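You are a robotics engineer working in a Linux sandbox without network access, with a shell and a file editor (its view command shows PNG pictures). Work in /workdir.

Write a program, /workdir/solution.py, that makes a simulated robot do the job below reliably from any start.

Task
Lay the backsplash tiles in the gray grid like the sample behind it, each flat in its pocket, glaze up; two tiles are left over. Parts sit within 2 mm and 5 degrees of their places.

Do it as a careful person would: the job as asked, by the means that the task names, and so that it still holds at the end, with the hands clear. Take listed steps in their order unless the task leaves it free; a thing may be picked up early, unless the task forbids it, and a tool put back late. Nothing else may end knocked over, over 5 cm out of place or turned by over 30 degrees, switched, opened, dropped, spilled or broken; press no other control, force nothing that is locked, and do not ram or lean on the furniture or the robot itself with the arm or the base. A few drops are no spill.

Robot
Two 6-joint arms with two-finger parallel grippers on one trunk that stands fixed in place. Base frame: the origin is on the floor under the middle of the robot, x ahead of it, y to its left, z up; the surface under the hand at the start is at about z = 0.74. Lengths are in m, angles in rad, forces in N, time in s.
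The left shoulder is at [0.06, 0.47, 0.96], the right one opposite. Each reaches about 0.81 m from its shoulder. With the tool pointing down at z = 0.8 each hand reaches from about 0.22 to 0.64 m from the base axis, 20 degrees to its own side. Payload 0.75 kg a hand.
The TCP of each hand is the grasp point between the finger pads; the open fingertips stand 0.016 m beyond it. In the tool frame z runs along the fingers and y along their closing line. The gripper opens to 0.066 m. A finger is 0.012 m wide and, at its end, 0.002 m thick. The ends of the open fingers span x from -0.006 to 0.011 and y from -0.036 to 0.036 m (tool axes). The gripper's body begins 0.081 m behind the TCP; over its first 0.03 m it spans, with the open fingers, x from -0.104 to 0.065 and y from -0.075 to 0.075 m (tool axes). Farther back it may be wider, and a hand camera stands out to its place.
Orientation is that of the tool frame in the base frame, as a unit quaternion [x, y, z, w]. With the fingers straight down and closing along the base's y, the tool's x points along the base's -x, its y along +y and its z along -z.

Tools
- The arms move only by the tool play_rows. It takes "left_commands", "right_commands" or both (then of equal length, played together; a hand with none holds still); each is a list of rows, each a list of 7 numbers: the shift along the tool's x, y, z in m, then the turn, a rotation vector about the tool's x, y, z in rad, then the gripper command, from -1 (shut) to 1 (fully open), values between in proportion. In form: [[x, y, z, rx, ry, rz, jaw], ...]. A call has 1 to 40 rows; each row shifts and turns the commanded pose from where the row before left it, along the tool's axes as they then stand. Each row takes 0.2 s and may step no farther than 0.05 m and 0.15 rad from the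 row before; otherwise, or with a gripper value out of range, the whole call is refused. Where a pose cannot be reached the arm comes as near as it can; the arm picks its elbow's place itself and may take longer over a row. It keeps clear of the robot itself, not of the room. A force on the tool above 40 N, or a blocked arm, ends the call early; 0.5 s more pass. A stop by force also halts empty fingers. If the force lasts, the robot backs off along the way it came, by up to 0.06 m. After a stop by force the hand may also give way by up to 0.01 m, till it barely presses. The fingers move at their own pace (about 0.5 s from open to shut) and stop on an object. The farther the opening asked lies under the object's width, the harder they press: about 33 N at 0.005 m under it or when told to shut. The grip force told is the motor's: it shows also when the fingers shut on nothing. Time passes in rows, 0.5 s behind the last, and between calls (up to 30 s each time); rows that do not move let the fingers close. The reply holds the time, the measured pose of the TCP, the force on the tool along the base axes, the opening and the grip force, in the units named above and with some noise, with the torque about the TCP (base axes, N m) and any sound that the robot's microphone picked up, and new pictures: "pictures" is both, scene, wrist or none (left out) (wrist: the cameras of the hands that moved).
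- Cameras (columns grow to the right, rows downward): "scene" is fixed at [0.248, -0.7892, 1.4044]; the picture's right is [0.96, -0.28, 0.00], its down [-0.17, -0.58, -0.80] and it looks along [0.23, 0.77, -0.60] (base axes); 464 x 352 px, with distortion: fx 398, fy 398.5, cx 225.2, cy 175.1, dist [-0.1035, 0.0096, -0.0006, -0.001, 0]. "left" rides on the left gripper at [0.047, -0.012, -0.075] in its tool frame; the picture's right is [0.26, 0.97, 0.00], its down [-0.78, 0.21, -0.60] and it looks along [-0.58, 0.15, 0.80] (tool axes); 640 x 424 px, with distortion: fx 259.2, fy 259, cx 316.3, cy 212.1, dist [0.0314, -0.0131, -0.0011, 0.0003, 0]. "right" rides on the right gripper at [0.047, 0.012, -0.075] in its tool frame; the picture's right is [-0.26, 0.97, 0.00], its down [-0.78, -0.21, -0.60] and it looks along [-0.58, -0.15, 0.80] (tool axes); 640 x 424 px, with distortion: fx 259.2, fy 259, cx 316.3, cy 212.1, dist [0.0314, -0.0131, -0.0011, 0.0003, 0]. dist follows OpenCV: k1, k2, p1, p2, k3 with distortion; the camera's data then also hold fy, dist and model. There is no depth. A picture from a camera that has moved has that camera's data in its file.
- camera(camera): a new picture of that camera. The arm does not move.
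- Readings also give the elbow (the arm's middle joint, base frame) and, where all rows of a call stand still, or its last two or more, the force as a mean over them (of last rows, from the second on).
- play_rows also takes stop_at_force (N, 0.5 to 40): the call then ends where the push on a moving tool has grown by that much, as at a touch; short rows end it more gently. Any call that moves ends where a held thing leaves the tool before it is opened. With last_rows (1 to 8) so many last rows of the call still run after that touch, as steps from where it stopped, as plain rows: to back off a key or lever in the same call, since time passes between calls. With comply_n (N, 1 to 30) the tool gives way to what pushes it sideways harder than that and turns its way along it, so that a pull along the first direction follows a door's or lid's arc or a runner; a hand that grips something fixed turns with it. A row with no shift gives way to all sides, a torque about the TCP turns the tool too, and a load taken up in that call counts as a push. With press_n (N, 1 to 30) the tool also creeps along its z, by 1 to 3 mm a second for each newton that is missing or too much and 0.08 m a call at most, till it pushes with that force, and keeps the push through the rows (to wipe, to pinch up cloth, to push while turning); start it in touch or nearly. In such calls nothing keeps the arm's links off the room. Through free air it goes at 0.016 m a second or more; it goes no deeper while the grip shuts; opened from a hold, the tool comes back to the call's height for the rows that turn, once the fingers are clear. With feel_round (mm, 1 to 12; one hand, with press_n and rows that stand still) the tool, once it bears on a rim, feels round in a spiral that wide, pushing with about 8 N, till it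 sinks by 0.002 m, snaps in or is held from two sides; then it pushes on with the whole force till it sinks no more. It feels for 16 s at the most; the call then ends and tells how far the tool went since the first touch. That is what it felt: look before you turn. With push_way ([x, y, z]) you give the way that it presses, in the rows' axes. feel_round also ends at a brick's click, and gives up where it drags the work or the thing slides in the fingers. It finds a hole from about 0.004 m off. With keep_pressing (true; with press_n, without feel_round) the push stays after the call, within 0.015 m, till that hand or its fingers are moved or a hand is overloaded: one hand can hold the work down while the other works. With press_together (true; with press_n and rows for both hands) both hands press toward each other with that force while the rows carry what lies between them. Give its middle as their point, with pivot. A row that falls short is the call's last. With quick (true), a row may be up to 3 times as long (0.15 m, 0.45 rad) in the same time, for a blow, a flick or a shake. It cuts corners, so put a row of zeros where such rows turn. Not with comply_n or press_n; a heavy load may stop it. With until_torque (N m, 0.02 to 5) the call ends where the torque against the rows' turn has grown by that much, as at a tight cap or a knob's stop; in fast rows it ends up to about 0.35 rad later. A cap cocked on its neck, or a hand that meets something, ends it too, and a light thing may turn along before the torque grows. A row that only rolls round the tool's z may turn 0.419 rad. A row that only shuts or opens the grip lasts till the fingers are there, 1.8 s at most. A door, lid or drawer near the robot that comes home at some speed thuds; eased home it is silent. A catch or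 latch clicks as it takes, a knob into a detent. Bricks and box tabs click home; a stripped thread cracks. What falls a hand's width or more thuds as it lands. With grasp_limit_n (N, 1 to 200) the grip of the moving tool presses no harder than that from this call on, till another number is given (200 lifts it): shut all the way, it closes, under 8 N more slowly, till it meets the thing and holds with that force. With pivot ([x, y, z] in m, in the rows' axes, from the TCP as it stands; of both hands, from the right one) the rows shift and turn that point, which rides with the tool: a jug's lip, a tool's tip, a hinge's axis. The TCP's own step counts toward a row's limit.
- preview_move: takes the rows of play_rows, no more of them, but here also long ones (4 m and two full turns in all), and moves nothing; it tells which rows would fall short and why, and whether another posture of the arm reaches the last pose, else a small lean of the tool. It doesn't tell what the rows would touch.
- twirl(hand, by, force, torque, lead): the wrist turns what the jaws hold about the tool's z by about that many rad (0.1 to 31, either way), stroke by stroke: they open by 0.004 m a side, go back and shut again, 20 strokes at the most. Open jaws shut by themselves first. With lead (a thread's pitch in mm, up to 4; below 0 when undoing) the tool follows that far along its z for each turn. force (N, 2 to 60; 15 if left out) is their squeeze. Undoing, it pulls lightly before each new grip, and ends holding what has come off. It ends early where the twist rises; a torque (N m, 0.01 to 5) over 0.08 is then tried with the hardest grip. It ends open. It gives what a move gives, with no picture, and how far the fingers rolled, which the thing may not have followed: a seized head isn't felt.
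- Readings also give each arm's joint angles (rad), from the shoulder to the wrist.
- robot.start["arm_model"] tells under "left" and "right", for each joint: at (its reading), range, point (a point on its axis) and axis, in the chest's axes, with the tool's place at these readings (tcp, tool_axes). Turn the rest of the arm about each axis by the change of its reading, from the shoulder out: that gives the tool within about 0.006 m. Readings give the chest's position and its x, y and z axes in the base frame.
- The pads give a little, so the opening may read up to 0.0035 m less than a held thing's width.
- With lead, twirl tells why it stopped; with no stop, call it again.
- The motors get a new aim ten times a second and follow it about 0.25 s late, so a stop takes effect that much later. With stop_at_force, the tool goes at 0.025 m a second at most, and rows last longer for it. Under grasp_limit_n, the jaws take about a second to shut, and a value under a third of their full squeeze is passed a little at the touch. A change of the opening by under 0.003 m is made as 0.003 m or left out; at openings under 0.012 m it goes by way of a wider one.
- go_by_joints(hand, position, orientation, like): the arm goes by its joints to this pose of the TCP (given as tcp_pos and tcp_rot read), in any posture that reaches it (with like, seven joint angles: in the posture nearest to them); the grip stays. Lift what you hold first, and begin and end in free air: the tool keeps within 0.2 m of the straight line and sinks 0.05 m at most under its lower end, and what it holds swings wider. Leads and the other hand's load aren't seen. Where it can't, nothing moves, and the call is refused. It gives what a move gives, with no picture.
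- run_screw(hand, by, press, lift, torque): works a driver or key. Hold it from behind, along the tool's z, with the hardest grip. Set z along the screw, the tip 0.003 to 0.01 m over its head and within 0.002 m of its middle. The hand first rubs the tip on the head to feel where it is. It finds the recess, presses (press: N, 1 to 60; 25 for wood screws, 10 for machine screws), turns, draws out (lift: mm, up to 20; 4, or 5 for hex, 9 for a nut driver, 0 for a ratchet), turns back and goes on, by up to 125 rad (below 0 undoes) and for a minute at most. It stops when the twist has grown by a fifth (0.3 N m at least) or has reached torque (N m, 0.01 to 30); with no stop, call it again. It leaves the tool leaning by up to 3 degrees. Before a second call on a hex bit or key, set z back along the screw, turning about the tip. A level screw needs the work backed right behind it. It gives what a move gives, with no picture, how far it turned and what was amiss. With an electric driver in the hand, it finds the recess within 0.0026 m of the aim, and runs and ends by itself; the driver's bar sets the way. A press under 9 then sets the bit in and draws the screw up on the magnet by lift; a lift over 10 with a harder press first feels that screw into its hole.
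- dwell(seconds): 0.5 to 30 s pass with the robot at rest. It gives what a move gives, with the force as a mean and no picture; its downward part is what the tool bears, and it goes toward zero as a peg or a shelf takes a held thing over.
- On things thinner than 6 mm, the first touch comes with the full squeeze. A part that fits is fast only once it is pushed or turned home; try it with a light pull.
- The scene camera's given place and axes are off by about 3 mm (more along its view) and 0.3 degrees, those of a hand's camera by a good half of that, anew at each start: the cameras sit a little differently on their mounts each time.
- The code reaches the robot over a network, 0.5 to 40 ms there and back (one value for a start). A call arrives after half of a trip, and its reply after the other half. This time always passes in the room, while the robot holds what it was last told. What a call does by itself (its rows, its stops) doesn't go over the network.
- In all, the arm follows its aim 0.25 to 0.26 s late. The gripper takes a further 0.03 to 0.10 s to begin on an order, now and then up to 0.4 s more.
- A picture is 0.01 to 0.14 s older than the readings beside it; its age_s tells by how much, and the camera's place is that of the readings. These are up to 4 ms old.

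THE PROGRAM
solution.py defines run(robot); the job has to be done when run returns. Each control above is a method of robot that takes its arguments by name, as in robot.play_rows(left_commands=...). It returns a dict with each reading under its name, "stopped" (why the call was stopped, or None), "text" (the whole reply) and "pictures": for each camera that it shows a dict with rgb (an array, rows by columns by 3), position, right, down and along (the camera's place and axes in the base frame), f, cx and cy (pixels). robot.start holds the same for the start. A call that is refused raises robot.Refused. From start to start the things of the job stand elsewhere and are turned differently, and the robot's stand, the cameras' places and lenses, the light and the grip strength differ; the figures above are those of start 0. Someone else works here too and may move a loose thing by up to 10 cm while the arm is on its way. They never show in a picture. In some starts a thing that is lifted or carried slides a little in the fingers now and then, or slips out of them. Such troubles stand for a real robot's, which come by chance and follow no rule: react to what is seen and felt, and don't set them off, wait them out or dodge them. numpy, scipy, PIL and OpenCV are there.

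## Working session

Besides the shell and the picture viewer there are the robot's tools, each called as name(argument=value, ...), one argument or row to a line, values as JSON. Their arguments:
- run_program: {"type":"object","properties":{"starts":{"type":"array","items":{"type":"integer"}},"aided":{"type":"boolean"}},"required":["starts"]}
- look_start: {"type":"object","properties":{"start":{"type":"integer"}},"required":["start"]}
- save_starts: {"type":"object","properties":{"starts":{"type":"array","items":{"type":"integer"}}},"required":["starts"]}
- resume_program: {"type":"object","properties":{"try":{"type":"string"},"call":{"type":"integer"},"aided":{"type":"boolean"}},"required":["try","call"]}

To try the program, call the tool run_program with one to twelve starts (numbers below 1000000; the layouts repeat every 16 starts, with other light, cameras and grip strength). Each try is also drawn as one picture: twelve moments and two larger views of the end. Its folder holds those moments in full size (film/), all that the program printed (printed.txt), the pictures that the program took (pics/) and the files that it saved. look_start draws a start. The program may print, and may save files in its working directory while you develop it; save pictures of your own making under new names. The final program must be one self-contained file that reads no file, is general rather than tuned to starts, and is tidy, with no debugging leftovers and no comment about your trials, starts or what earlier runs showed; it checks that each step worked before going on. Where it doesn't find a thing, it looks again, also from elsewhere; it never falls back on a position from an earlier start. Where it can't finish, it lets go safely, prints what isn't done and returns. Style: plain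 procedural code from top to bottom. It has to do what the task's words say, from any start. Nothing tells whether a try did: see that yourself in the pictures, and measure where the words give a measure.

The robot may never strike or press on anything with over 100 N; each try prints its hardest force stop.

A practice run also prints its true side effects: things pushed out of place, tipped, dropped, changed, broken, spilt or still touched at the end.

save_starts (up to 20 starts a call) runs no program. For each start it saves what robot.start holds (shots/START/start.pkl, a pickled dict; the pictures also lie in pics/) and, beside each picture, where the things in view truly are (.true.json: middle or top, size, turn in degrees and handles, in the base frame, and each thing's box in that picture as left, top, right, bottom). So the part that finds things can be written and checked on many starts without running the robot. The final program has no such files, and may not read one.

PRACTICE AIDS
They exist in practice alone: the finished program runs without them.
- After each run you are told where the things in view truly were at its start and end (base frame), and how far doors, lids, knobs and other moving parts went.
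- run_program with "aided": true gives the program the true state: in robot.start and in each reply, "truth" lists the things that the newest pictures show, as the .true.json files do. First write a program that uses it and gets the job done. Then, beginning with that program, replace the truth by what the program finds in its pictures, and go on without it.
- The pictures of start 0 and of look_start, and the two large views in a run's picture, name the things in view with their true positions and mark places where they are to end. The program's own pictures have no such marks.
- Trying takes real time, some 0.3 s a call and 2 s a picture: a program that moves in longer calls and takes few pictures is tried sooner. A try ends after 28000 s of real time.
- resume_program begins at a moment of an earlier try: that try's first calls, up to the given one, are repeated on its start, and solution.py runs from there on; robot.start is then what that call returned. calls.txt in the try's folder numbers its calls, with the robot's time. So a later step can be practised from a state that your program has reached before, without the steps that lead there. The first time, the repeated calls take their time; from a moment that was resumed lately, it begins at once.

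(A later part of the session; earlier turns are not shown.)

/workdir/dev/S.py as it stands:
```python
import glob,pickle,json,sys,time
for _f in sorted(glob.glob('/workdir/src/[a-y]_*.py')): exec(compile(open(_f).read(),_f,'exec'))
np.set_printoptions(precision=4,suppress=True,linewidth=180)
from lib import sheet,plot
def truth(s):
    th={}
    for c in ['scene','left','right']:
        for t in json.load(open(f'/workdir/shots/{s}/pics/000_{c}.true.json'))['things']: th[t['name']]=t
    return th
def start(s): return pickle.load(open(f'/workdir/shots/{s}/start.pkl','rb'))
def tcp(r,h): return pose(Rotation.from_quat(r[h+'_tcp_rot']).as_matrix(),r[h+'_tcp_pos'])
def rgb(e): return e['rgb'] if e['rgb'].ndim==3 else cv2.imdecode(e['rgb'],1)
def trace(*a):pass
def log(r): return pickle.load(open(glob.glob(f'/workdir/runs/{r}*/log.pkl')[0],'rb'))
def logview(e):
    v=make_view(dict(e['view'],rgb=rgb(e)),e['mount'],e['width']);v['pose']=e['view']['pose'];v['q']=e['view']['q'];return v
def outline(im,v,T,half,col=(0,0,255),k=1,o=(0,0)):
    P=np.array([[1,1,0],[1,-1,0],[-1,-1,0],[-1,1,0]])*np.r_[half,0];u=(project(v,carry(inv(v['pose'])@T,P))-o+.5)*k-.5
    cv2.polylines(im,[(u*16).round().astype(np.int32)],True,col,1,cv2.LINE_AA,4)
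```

```bash
cd /workdir; ls runs/012_start9 runs/012_start9/film; grep -n "=====" runs/012_start9/trace.txt; sed -n '/=====/,$p' runs/012_start9/trace.txt | cut -c1-220 | head -150
```

```text
runs/012_start9:
calls.txt
film
film.png
log.pkl
pics
printed.txt
solution.py
trace.txt

runs/012_start9/film:
00_0s.png
01_45s.png
02_93s.png
03_156s.png
04_254s.png
05_350s.png
06_480s.png
07_655s.png
08_911s.png
09_1069s.png
10_1250s.png
11_1451s.png
55:[77 p21] ===== large cream tile ('right', array([0.04, 0.03]), (0.5), (0.6), True)
74:[105 p27] ===== square teal tile ('left', array([0.03, 0.03]), (0.0), (0.0), False)
82:[124 p29] ===== square teal tile ('right', array([0.03, 0.03]), (0.0), (0.0), True)
105:[155 p36] ===== short brown tile ('left', array([0.01, 0.03]), (0.0), (0.0), False)
113:[173 p38] ===== short brown tile ('right', array([0.01, 0.03]), (0.1), (0.1), True)
137:[218 p45] ===== short black tile ('right', array([0.03, 0.01]), (0.0), (0.0), True)
160:[277 p51] ===== short black tile ('right', array([0.03, 0.01]), (0.0), (0.0), True)
183:[335 p57] ===== short black tile ('right', array([0.03, 0.01]), (0.0), (0.0), True)
206:[390 p63] ===== short black tile ('right', array([0.03, 0.01]), (0.0), (0.0), True)
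229:[442 p69] ===== square black tile ('right', array([0.03, 0.03]), (0.1), (0.2), True)
242:[466 p73] ===== square black tile ('right', array([0.03, 0.03]), (0.1), (0.3), True)
259:[500 p78] ===== square black tile ('right', array([0.03, 0.03]), (0.1), (0.3), True)
282:[558 p84] ===== square black tile ('right', array([0.03, 0.03]), (0.1), (0.3), True)
308:[620 p92] ===== square white tile ('left', array([0.03, 0.03]), (0.1), (0.1), False)
316:[644 p94] ===== square white tile ('right', array([0.03, 0.03]), (0.1), (0.0), True)
340:[694 p100] ===== square white tile ('right', array([0.03, 0.03]), (0.1), (0.0), True)
363:[736 p106] ===== square white tile ('right', array([0.03, 0.03]), (0.1), (0.0), True)
386:[783 p112] ===== short teal tile ('left', array([0.01, 0.03]), (1.0), (1.8), True)
397:[812 p115] ===== short teal tile ('left', array([0.01, 0.03]), (1.1), (1.8), True)
407:[832 p118] ===== short teal tile ('left', array([0.01, 0.03]), (1.1), (1.8), True)
417:[853 p121] ===== short teal tile ('left', array([0.01, 0.03]), (1.1), (1.8), True)
427:[873 p124] ===== small yellow tile ('left', array([0.01, 0.01]), (0.0), (0.0), False)
431:[878 p126] ===== small yellow tile ('left', array([0.01, 0.01]), (0.0), (0.0), False)
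435:[883 p128] ===== small yellow tile ('left', array([0.01, 0.01]), (0.0), (0.0), False)
439:[888 p130] ===== small yellow tile ('left', array([0.01, 0.01]), (0.0), (0.0), False)
443:[893 p132] ===== short white tile ('right', array([0.01, 0.03]), (0.4), (1.3), True)
457:[920 p136] ===== short white tile ('right', array([0.01, 0.03]), (0.4), (1.3), True)
461:[925 p138] ===== short white tile ('right', array([0.01, 0.03]), (0.4), (1.3), True)
475:[949 p142] ===== short white tile ('right', array([0.01, 0.03]), (0.4), (1.3), True)
498:[1001 p148] ===== long brown tile ('right', array([0.04, 0.01]), (0.2), (0.1), True)
501:[1004 p149] ===== long brown tile ('right', array([0.04, 0.01]), (0.2), (0.1), True)
504:[1007 p150] ===== long brown tile ('right', array([0.04, 0.01]), (0.2), (0.1), True)
507:[1010 p151] ===== long brown tile ('right', array([0.04, 0.01]), (0.2), (0.1), True)
510:[1013 p152] ===== small teal tile ('right', array([0.01, 0.01]), (0.0), (0.0), True)
514:[1018 p154] ===== small teal tile ('right', array([0.01, 0.01]), (0.0), (0.0), True)
519:[1032 p156] ===== small teal tile ('right', array([0.01, 0.01]), (0.0), (0.0), True)
523:[1037 p158] ===== small teal tile ('right', array([0.01, 0.01]), (0.0), (0.0), True)
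527:[1042 p160] ===== small cream tile ('left', array([0.01, 0.01]), (0.0), (0.0), False)
532:[1049 p162] ===== small cream tile ('left', array([0.01, 0.01]), (0.0), (0.0), False)
536:[1054 p164] ===== small cream tile ('left', array([0.01, 0.01]), (0.0), (0.0), False)
540:[1059 p166] ===== small cream tile ('left', array([0.01, 0.01]), (0.0), (0.0), False)
[77 p21] ===== large cream tile ('right', array([0.04, 0.03]), (0.5), (0.6), True)
[77 p21] travel 0 0 37
[80 p21] travel 0 0 19
[83 p22] first False 1.0 [0.2  1.   1.   0.85] [-3.19  5.24  2.23  0.21  1.5  -6.69]
[85 p23] second 0.98 [0.5  1.   1.   0.92] [-3.12  5.21  2.08  0.53 -0.59 -8.2 ]
[87 p23] settled 1 [ 0.83 -0.65  0.62  1.1  -1.43 -0.44]
[89 p23] shut 0.0518 27.7 [ 0.88 -0.47 -1.47 -0.69 -1.23 -1.03]
[89 p23] travel 0 0 15
[92 p24] held 1.0 [1.   0.77 1.   0.77] [ 0.28 -0.04 -0.75  2.62  8.35 -0.67]
[92 p24] grid 300 0.92 [-0.15  0.57  0.31  0.12 -3.2   4.29]
[93 p24] settled 0 [ 0.81 -0.33  1.07  1.27 -5.21  2.37]
[94 p25] held 1.0 [1.   0.77 1.   0.77] [ -0.29   0.     0.06  -0.04 -12.53  -2.16]
[94 p25] grid 227 0.89 [ 0.61  0.02  0.14 -0.58 -3.16 -1.52]
[95 p25] settled 1 [ 0.19 -0.35 -0.1   2.5   7.5  -0.52]
[98 p25] landed [-0.19  0.02 -1.92  2.06  0.4  -3.34] ('TRUE', array([0.7, 0.5, 1. ]), (0.0), 1)
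[100 p25] released 0.0578 [-0.29  0.15 -1.8   5.06  0.37 -4.11] ('TRUE', array([ 0.7,  0.5, -0. ]), (0.0), 0)
[105 p27] grid 298 0.92 [-0.82  0.25  0.24 -1.05 -3.39  1.79]
[105 p27] grid 348 0.93 [ 0.72 -0.92  0.11  0.07 -3.3  -3.28]
[105 p27] seat 0.98 [1.   0.92 0.55 1.  ] [ 0.68  0.2   1.2  -6.17 14.43  2.06] [1.95 1.62 0.78 0.45] ('TRUE', array([ 0.7,  0.5, -0. ]), (0.0), 0)
[105 p27] ===== square teal tile ('left', array([0.03, 0.03]), (0.0), (0.0), False)
[105 p27] travel 0 0 15
[107 p27] travel 0 0 9
[110 p28] first False 1.0 [0.  0.7 1.  1. ] [ 0.95 -0.34  1.17  0.2  -0.35  3.12]
[112 p29] second 0.99 [0.5 0.8 1.  1. ] [ 0.84 -0.35  0.7   0.9  -1.77  2.64]
[114 p29] settled 1 [-0.01  0.24 -0.62  9.2  -0.28 -3.64]
[117 p29] shut 0.0517 27.6 [ 0.1   0.03 -0.33  8.13  1.42 -3.71]
[117 p29] travel 0 0 4
[124 p29] ===== square teal tile ('right', array([0.03, 0.03]), (0.0), (0.0), True)
[124 p29] travel 0 0 11
[126 p29] travel 0 0 10
[129 p30] first False 1.0 [0.  1.  1.  0.7] [ 2.19 -0.29  0.5   0.12  0.21 -9.63]
[131 p31] second 0.91 [0.45 0.85 1.   0.75] [ 2.14 -0.39  0.02 -1.23  0.89 -9.37]
[132 p31] settled 0 [ 0.25  0.86  0.75 -1.03  0.33  4.31]
[134 p31] shut 0.0517 28.1 [ 0.01  0.38 -0.66 -5.39 -0.95  5.25]
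[134 p31] travel 0 0 4
[137 p32] held 1.0 [1.  0.7 1.  0.7] [-0.2  -0.07  0.8   1.42 -9.97  4.59]
[137 p32] grid 167 0.93 [-0.08  0.51  0.66 -2.03 -0.92 -3.06]
[139 p32] settled 1 [-0.09 -0.34 -0.32 -7.6   3.6   2.37]
[140 p33] held 1.0 [1.  0.7 1.  0.7] [ 0.04  0.    0.07 -0.14  0.54  0.53]
[140 p33] grid 155 0.9 [ 0.24 -0.32  0.57 -1.7  -0.14 -1.39]
[140 p33] settled 0 [-0.28 -0.08 -0.49 -7.79  2.27  0.45]
[143 p33] blocked [ -1.9    0.68  -4.3  -10.53   2.05   0.65] ('TRUE', array([-1.1,  0.6,  4. ]), (0.0), 0)
[145 p34] held 1.0 [1.  0.7 1.  0.7] [  0.01  -0.04   0.12  -0.75 -11.57  -0.43]
[145 p34] grid 161 0.93 [-0.05  0.2   0.21 -2.04 -0.8   0.56]
[146 p34] settled 1 [ 0.27 -0.11 -1.19 10.06 12.3   1.21]
[148 p34] landed [ 0.59 -0.55 -1.21  2.34  3.14  0.37] ('TRUE', array([ 1. , -0.1, -0. ]), (0.0), 1)
[150 p34] released 0.0578 [ 0.18 -0.72 -1.65  0.85  4.5   0.22] ('TRUE', array([-0.1,  0.7, -0. ]), (0.0), 0)
[155 p36] grid 193 0.95 [ 0.08 -0.2   0.21 -1.95 -2.13  0.16]
[155 p36] grid 166 0.94 [-0.25 -0.41  0.18 -2.23 -0.56 -0.66]
[155 p36] seat 0.9 [1.  0.8 0.5 0.7] [-0.34  0.31  0.19 -3.24 -1.46  1.1 ] [0.24 0.07 0.32 0.15] ('TRUE', array([-0.1,  0.7, -0. ]), (0.0), 0)
[155 p36] ===== short brown tile ('left', array([0.01, 0.03]), (0.0), (0.0), False)
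[155 p36] travel 0 0 12
[157 p36] travel 0 0 7
[160 p37] first True 1.0 [1. 1. 1. 1.] [ 1.21 -0.2   1.81  0.89  0.41  5.37]
[162 p38] second 0.9 [1.   1.   0.65 1.  ] [ 1.3  -0.15  1.37  1.59  2.94  5.76]
[163 p38] settled 0 [-0.12  0.72  0.35  2.57 -0.33  5.06]
[166 p38] shut 0.0515 27.8 [ 0.97  1.29  1.37  5.45 -5.59  6.88]
[166 p38] travel 0 0 7
[173 p38] ===== short brown tile ('right', array([0.01, 0.03]), (0.1), (0.1), True)
[173 p38] travel 0 0 11
[175 p38] travel 0 0 10
[178 p39] first True 1.0 [1. 1. 1. 1.] [ 1.4  -1.2   0.91 -0.47 -0.17  2.69]
[180 p40] second 0.93 [1.   1.   0.75 1.  ] [ 1.57 -1.23  0.39  0.35  0.43  4.16]
[181 p40] settled 0 [-0.07 -0.11 -1.25  2.2   0.13 -2.44]
[184 p40] shut 0.0515 27.9 [ 0.5  -1.54  1.3  -5.34 -4.17  2.86]
[184 p40] travel 0 0 6
[187 p41] held 1.0 [1.   0.14 1.   0.14] [  0.75  -0.06  -0.1   -0.91 -33.09  -2.78]
[187 p41] held 1.0 [1.   0.29 1.   0.29] [ 1.53 -0.08  0.77 -0.95 45.02 -3.64]
[187 p41] grid 260 0.97 [-0.1   0.43  0.23 -0.25 -1.89  3.48]
[188 p41] settled 0 [ 0.16 -0.47  2.93 -1.95 -6.14  0.24]
[189 p42] held 0.96 [0.9  0.29 1.   0.29] [ -0.37   0.    -0.4   -0.46 -41.73   0.47]
[189 p42] grid 234 0.97 [ 0.29 -0.44 -0.09 -0.51 -1.72 -0.84]
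[198 p42] settled 9 [ -0.    -0.32   0.16 -15.6   24.06  -2.75]
[201 p42] blocked [ -2.07   0.91  -5.01 -15.7   26.84  -2.54] ('TRUE', array([-1.7,  0.9,  4. ]), (0.0), 2)
[203 p43] held 1.0 [1.   0.29 1.   0.14] [ -0.27   0.07  -0.35   0.46 -31.38  -0.98]
[203 p43] grid 237 0.97 [-0.27  0.43  0.33 -0.31 -2.25  0.84]
[208 p43] settled 5 [ 0.1  -0.09  1.16  0.47  9.15 -0.01]
[211 p43] landed [ 0.16  0.35 -0.92  0.74  8.91  1.29] ('TRUE', array([ 0.4,  0.2, -0. ]), (0.0), 1)
[213 p43] released 0.0585 [-0.11  0.23  1.44  3.35 11.69  3.86] ('TRUE', array([-0.7,  1.1, -0. ]), (0.0), 0)
[218 p45] grid 287 0.96 [ 0.16  0.22  0.18 -0.16 -2.61  0.45]
[218 p45] grid 273 0.97 [-0.09 -0.52 -0.22 -0.97 -2.96 -1.62]
[218 p45] seat 0.9 [0.95 0.93 1.   0.64] [ -0.5    0.79   0.76 -10.73  -8.65  -0.89] [0.93 0.36 1.15 0.58] ('TRUE', array([-0.7,  1.1, -0. ]), (0.0), 0)
[218 p45] ===== short black tile ('right', array([0.03, 0.01]), (0.0), (0.0), True)
[218 p45] travel 0 0 9
[221 p46] first False 0.86 [0.  0.9 1.  0.8] [ -6.84   0.07  -0.43   0.07   0.2  -10.31]
[223 p47] second 0.72 [0.5  0.55 0.93 0.65] [-6.28  0.13  2.21  0.23 -0.66 -7.98]
[225 p47] settled 1 [ 0.05  0.66 -0.56  2.27 -4.44 -1.04]
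[228 p47] shut 0.0235 28.5 [ 0.32  1.1  -0.73  3.23 -6.17 -0.9 ]
[228 p47] travel 0 0 8
[231 p48] held 1.0 [1.  0.7 1.  0.5] [ 0.61 -0.15  1.29  0.2  16.45  0.47]
[231 p48] grid 108 0.84 [ 0.37 -1.24 -1.73 -8.31 -3.39 -0.8 ]
[232 p48] settled 0 [ 0.55 -0.08  0.14  3.4   3.21  2.67]
[233 p49] held 0.92 [1.  0.5 1.  0.5] [ -0.99  -0.2   -0.01   0.16 -56.71  -3.55]
[233 p49] grid 84 0.79 [ 0.23  0.04 -1.62 -7.98 -5.1   1.78]
[241 p49] settled 8 [ 0.17 -0.37 -0.63  0.11 14.47 -1.81]
[244 p49] blocked [-0.88  1.64 -3.64 -9.36  4.32 -1.28] ('TRUE', array([-0.5, -0.4, -0. ]), (0.0), 1)
[246 p50] held 0.77 [1.  0.5 1.  0.1] [ -0.09   0.13  -0.05  -0.67 -23.39   0.29]
[246 p50] grid 98 0.96 [-0.58  1.48  0.79 -2.17 -1.41 -1.24]
[253 p50] settled 7 [ 0.02  0.19 -1.58 -2.74 15.08  4.22]
[256 p50] blocked [-0.21  0.8  -3.43 -9.27  7.48  4.58] ('TRUE', array([-0.6,  0.6,  3. ]), (0.0), 0)
[258 p51] held 0.92 [1.  0.5 1.  0.5] [ 1.39  0.04  0.92  0.36 18.69  2.87]
[258 p51] grid 93 0.93 [ 0.05  0.07  0.46 -1.45 -0.46 -2.16]
[268 p51] unsettled [ -0.67  -0.84  -1.11  -3.67 -15.9    0.45]
[268 p51] blocked [ -1.91   0.5   -8.11  -3.67 -15.9    0.45] ('TRUE', array([-0.6,  0.6,  6. ]), (0.0), 0)
[269 p51] travel 0 0 8
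[277 p51] ===== short black tile ('right', array([0.03, 0.01]), (0.0), (0.0), True)
[277 p51] travel 0 0 1
[280 p52] first False 0.96 [0.  0.9 1.  0.7] [-2.39  0.23 -0.5   0.08  0.05 -2.09]
[282 p53] second 0.74 [0.5  0.45 1.   0.65] [-1.64  0.18  2.01 -0.44  2.67 -2.03]
[283 p53] settled 0 [ 0.42 -0.19  0.48 -3.06 -2.7  -2.66]
[286 p53] shut 0.0235 27.7 [ 0.15  1.44 -0.63  2.95 -1.4   0.37]
[286 p53] travel 0 0 8
[289 p54] held 0.96 [1.  0.7 1.  0.4] [ 1.1  -0.08  1.33  0.77 11.92  0.81]
[289 p54] grid 120 0.92 [ 0.21 -0.17  0.22 -2.03 -1.63  1.19]
[291 p54] settled 1 [-0.44  0.73  0.14  3.42 11.47  2.48]
[292 p55] held 0.88 [1.  0.4 1.  0.5] [ 0.62 -0.11  1.05  0.06 -7.57 -1.39]
[292 p55] grid 94 0.9 [ 0.25  0.1   0.4  -2.75 -2.44  0.43]
[299 p55] settled 7 [-0.32 -0.29 -0.21  0.4  15.47 -1.71]
[302 p55] blocked [-2.59  2.06 -6.41  4.61 19.86 -2.65] ('TRUE', array([-0.8,  1.6,  4. ]), (0.0), 0)
[304 p56] held 0.92 [1.  0.4 1.  0.5] [ 0.58  0.01  1.3  -0.87 -0.54 -1.12]
[304 p56] grid 89 0.88 [-0.28 -0.24  0.2  -2.09 -1.54  0.16]
[311 p56] settled 7 [-0.39  0.52 -1.81 -9.15 -8.66 -1.84]
[314 p56] blocked [ -1.94   2.42  -7.65 -11.76 -11.51  -3.67] ('TRUE', array([0.2, 1.7, 4. ]), (0.0), 0)
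[316 p57] held 0.84 [0.86 0.4  1.   0.4 ] [ 0.75 -0.01 -0.15 -0.45 25.74 -1.78]
[316 p57] grid 94 0.87 [-0.17  0.07  0.08 -2.2  -2.71  0.31]
[326 p57] unsettled [  0.24   0.13  -0.55   2.83 -46.98   0.91]
[326 p57] blocked [ -0.81   1.38  -7.55   2.83 -46.98   0.91] ('TRUE', array([2.3, 1. , 4. ]), (0.0), 1)
[327 p57] travel 0 0 8
[335 p57] ===== short black tile ('right', array([0.03, 0.01]), (0.0), (0.0), True)
[335 p57] travel 0 0 1
[338 p58] first False 0.96 [0.  1.  1.  0.7] [-3.82  0.62 -0.53  0.09  0.17  0.32]
[340 p59] second 0.76 [0.5  0.4  1.   0.75] [-3.16  0.64  2.18 -0.3   1.51  1.2 ]
[341 p59] settled 0 [-0.7  -0.25  1.08  0.45 -1.21 -1.06]
[343 p59] shut 0.0235 27.8 [-0.19  0.89  0.36  3.21 -1.92 -1.01]
[343 p59] travel 0 0 8
[346 p60] held 0.96 [0.86 0.7  1.   0.5 ] [ 1.12 -0.13  0.99  0.72 10.75 -1.18]
[346 p60] grid 108 0.85 [ 0.29 -1.04 -1.82 -8.19 -2.71 -0.08]
[347 p60] settled 0 [-0.66  0.9   2.01 -2.24 -1.75 -3.07]
[348 p61] held 0.88 [1.  0.4 1.  0.5] [ -0.88  -0.14   0.41   0.25 -64.94  -2.91]
[348 p61] grid 101 0.93 [-0.06  1.04  0.29 -2.55 -2.45  0.78]
[352 p61] settled 4 [-0.15 -0.04 -0.85 -3.21  2.35 -0.38]
[355 p61] blocked [-1.92  1.48 -5.21 -4.5   0.79 -0.22] ('TRUE', array([-1.8,  1.4,  3. ]), (0.0), 1)
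[357 p62] held 0.96 [1.  0.6 1.  0.5] [  1.28   0.06   0.73  -0.34 -17.55   2.4 ]
[357 p62] grid 95 0.94 [ 0.08  0.21  0.12 -1.74 -2.7  -0.62]
[366 p62] settled 9 [-0.61  0.3   0.21  3.49 21.59  0.55]
[369 p62] blocked [-0.87  0.4  -2.85 -0.42 19.72  1.22] ('TRUE', array([ 1.5, -0.1, -0. ]), (0.0), 1)
[371 p63] held 0.88 [1.  0.3 1.  0.4] [ -1.52  -0.13  -0.62   0.82 -37.21  -1.18]
[371 p63] grid 96 0.96 [-0.3  -0.06  0.4  -2.13 -2.46 -0.02]
[381 p63] unsettled [ 0.34  0.86 -1.28  7.11 10.08 -2.76]
[381 p63] blocked [-1.3   2.27 -8.28  7.11 10.08 -2.76] ('TRUE', array([-0.9,  2.5,  7. ]), (0.0), 2)
```

```bash
cd /workdir; cat dev/show.py dev/ov.py dev/t7.py dev/fake.py; cat shots/9/pics/000_scene.true.json | head -60
```

```text
from S import *
L=log(sys.argv[1]);sel=eval(sys.argv[2]);sc=float(sys.argv[3]) if len(sys.argv)>3 else .6
cols=int(sys.argv[4]) if len(sys.argv)>4 else 4
crop=eval(sys.argv[5]) if len(sys.argv)>5 else (0,0,640,424)
ims=[]
for i in sel:
    if i>=len(L):break
    im=cv2.resize(rgb(L[i])[crop[1]:crop[3],crop[0]:crop[2],::-1],None,fx=sc,fy=sc,interpolation=cv2.INTER_AREA if sc<1 else cv2.INTER_CUBIC);cv2.putText(im,f"{i} {L[i]['tag']}",(3,im.shape[0]-6),0,.45,(0,255,255));ims.append(im)
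cv2.imwrite('m.png',sheet(ims,cols))
from S import *
# overlay: grid fit + held tile fit
def refit(e,v,reaches=(9,6,4,3,2,2)):
    eye=inv(v['pose']);cov=[]
    if e['held']:cov=[(inv(e['mount'])@e['held']['part'],e['held']['half'])]
    return fit_grid(v,eye@e['G'],[0.004,0.004,0.003,0.01,0.01,0.03],reaches,e['laid'],cov),cov
if __name__=='__main__':
  L=log(sys.argv[1]);ims=[];k=float(sys.argv[3]) if len(sys.argv)>3 else 1.5
  for i in eval(sys.argv[2]):
    e=L[i];v=logview(e);f,cov=refit(e,v);im=cv2.resize(rgb(e)[...,::-1],None,fx=k,fy=k,interpolation=cv2.INTER_CUBIC)
    T=f['pose'];p,al,br,w=grid_edges(inv(T)[:3,3]);seen,px,tg,nm=edges_in_picture(v,T,p,al,br)
    tiles=[(T@seat(j)[0],seat(j)[1]) for j in e['laid']]
    ok=(sample(v['free'],px)>5)&(seen[:,2]>.02)&~hidden(np.zeros(3),seen,cov+tiles,.0015)
    off,h=rises(v['gray'],px[ok],tg[ok],nm[ok],5)
    for a,n,o,hh in zip(px[ok],nm[ok],off,h):
        c=(255,0,0) if hh<10 else (0,200,0) if abs(o)<.8 else (0,0,255)
        cv2.circle(im,tuple(((a+.5)*k-.5).round().astype(int)),2,c,-1)
    v0=dict(v,pose=np.eye(4))
    for P,half in tiles+cov:outline(im,v0,P,half,(255,0,255),k)
    cv2.putText(im,f"{i} {f['count']} {f['share']:.2f}",(3,im.shape[0]-6),0,.6,(0,255,255));ims.append(im)
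  cv2.imwrite('m.png',sheet(ims,2))
from S import *
L=log(sys.argv[1]);t0=time.time();prev=None
for i,e in enumerate(L):
    if not e['held'] or i>113:continue
    v=logview(e);eye=inv(v['pose']);cov=[(inv(e['mount'])@e['held']['part'],e['held']['half'])]
    g=e['truth']['laying grid'];G=L[22]['G']
    f=fit_grid(v,eye@G,[0.002,0.002,0.0012,0.003,0.003,0.006],(2,1.5,1.5),e['laid'],cov,search=14)
    W=v['pose']@f['pose'];P=seat(e['held']['pocket'])[0]
    print(i,e['held']['pocket'],f['count'],round(f['share'],2),(untwist(inv(G@P)@W@P)*1000).round(1),g['centre'][:2],g['yaw'])
print(time.time()-t0)
from S import *
NAMES=['large cream','short brown','square teal','short black','square white','short white','square black','short teal','small yellow','long brown','small teal','small cream']
SAMP={0:(0.667,-0.072,-88),1:(0.716,-0.008,-126),2:(0.694,-0.153,-86),3:(0.688,-0.094,-88),4:(0.737,-0.111,-82),5:(0.679,-0.059,-99),6:(0.659,-0.08,-97),7:(0.751,-0.067,-121),8:(0.763,-0.101,-81),9:(0.687,-0.078,-83),10:(0.725,-0.041,-83),11:(0.689,-0.02,-111),12:(0.721,-0.105,-105),13:(0.693,0.012,-96),14:(0.788,-0.031,-65),15:(0.705,-0.078,-69)}
def fakejob(s):
    st=start(s);th=truth(s);g=th['laying grid']
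    job=dict(arms={h:new_arm(st,h) for h in SIDE},grid=flat(*g['centre'][:2],np.radians(g['yaw']),FLOOR),sample=flat(*SAMP[s][:2],np.radians(SAMP[s][2]),TABLE),tiles=[])
    for n,t in th.items():
        if n.endswith(' tile'):
            job['tiles'].append(dict(name=n[:-5],pose=flat(*t['centre'][:2],np.radians(t['yaw']),FLOOR),half=np.array(t['size'][:2])/2,laid=False,stops=0,pocket=NAMES.index(n[:-5]) if n[:-5] in NAMES else None))
    take_readings(job,st)
    return job
{"time_s": 0.0, "things": [{"name": "laying grid", "centre": [0.461, -0.065, 0.748], "size": [0.248, 0.136, 0.016], "yaw": -99.0, "tilt": 0, "foot_top_z": [0.74, 0.756], "box": [215, 163, 271, 226]}, {"name": "large cream tile", "centre": [0.445, -0.261, 0.746], "size": [0.081, 0.053, 0.012], "yaw": 0.0, "tilt": 0, "foot_top_z": [0.74, 0.752], "box": [232, 236, 270, 260]}, {"name": "short brown tile", "centre": [0.426, 0.292, 0.746], "size": [0.053, 0.025, 0.012], "yaw": 33.0, "tilt": 0, "foot_top_z": [0.74, 0.752], "box": [206, 121, 222, 131]}, {"name": "square teal tile", "centre": [0.418, 0.125, 0.746], "size": [0.053, 0.053, 0.012], "yaw": -61.0, "tilt": 0, "foot_top_z": [0.74, 0.752], "box": [206, 145, 230, 161]}, {"name": "short black tile", "centre": [0.567, -0.36, 0.746], "size": [0.053, 0.025, 0.012], "yaw": -64.0, "tilt": 0, "foot_top_z": [0.74, 0.752], "box": [302, 264, 329, 289]}, {"name": "square white tile", "centre": [0.512, 0.115, 0.746], "size": [0.053, 0.053, 0.012], "yaw": -92.0, "tilt": 0, "foot_top_z": [0.74, 0.752], "box": [239, 146, 258, 160]}, {"name": "short white tile", "centre": [0.484, -0.389, 0.746], "size": [0.053, 0.025, 0.012], "yaw": -59.0, "tilt": 0, "foot_top_z": [0.74, 0.752], "box": [268, 280, 295, 307]}, {"name": "square black tile", "centre": [0.56, -0.248, 0.746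], "size": [0.053, 0.053, 0.012], "yaw": -84.0, "tilt": 0, "foot_top_z": [0.74, 0.752], "box": [283, 227, 313, 250]}, {"name": "short teal tile", "centre": [0.522, 0.211, 0.746], "size": [0.053, 0.025, 0.012], "yaw": 2.0, "tilt": 0, "foot_top_z": [0.74, 0.752], "box": [237, 132, 254, 141]}, {"name": "small yellow tile", "centre": [0.373, 0.212, 0.746], "size": [0.025, 0.025, 0.012], "yaw": -78.0, "tilt": 0, "foot_top_z": [0.74, 0.752], "box": [196, 135, 205, 143]}, {"name": "long brown tile", "centre": [0.639, -0.303, 0.746], "size": [0.081, 0.025, 0.012], "yaw": -121.0, "tilt": 0, "foot_top_z": [0.74, 0.752], "box": [329, 237, 346, 268]}, {"name": "small teal tile", "centre": [0.41, -0.353, 0.746], "size": [0.025, 0.025, 0.012], "yaw": -78.0, "tilt": 0, "foot_top_z": [0.74, 0.752], "box": [235, 275, 250, 290]}, {"name": "small cream tile", "centre": [0.582, 0.282, 0.746], "size": [0.025, 0.025, 0.012], "yaw": -110.0, "tilt": 0, "foot_top_z": [0.74, 0.752], "box": [254, 121, 262, 128]}, {"name": "mosaic sample", "centre": [0.714, -0.075, 0.817], "size": [0.248, 0.127, 0.154], "yaw": -83.0, "tilt": 0, "foot_top_z": [0.74, 0.894], "box": [293, 116, 382, 223]}, {"name": "small white tile", "centre": [0.59, 0.225, 0.746], "size": [0.025, 0.025, 0.012], "yaw": -90.0, "tilt": 0, "foot_top_z": [0.74, 0.752], "box": [261, 130, 269, 136]}, {"name": "square brown tile", "centre": [0.615, 0.14, 0.746], "size": [0.053, 0.053, 0.012], "yaw": -90.0, "tilt": 0, "foot_top_z": [0.74, 0.752], "box": [269, 140, 289, 152]}]}
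```

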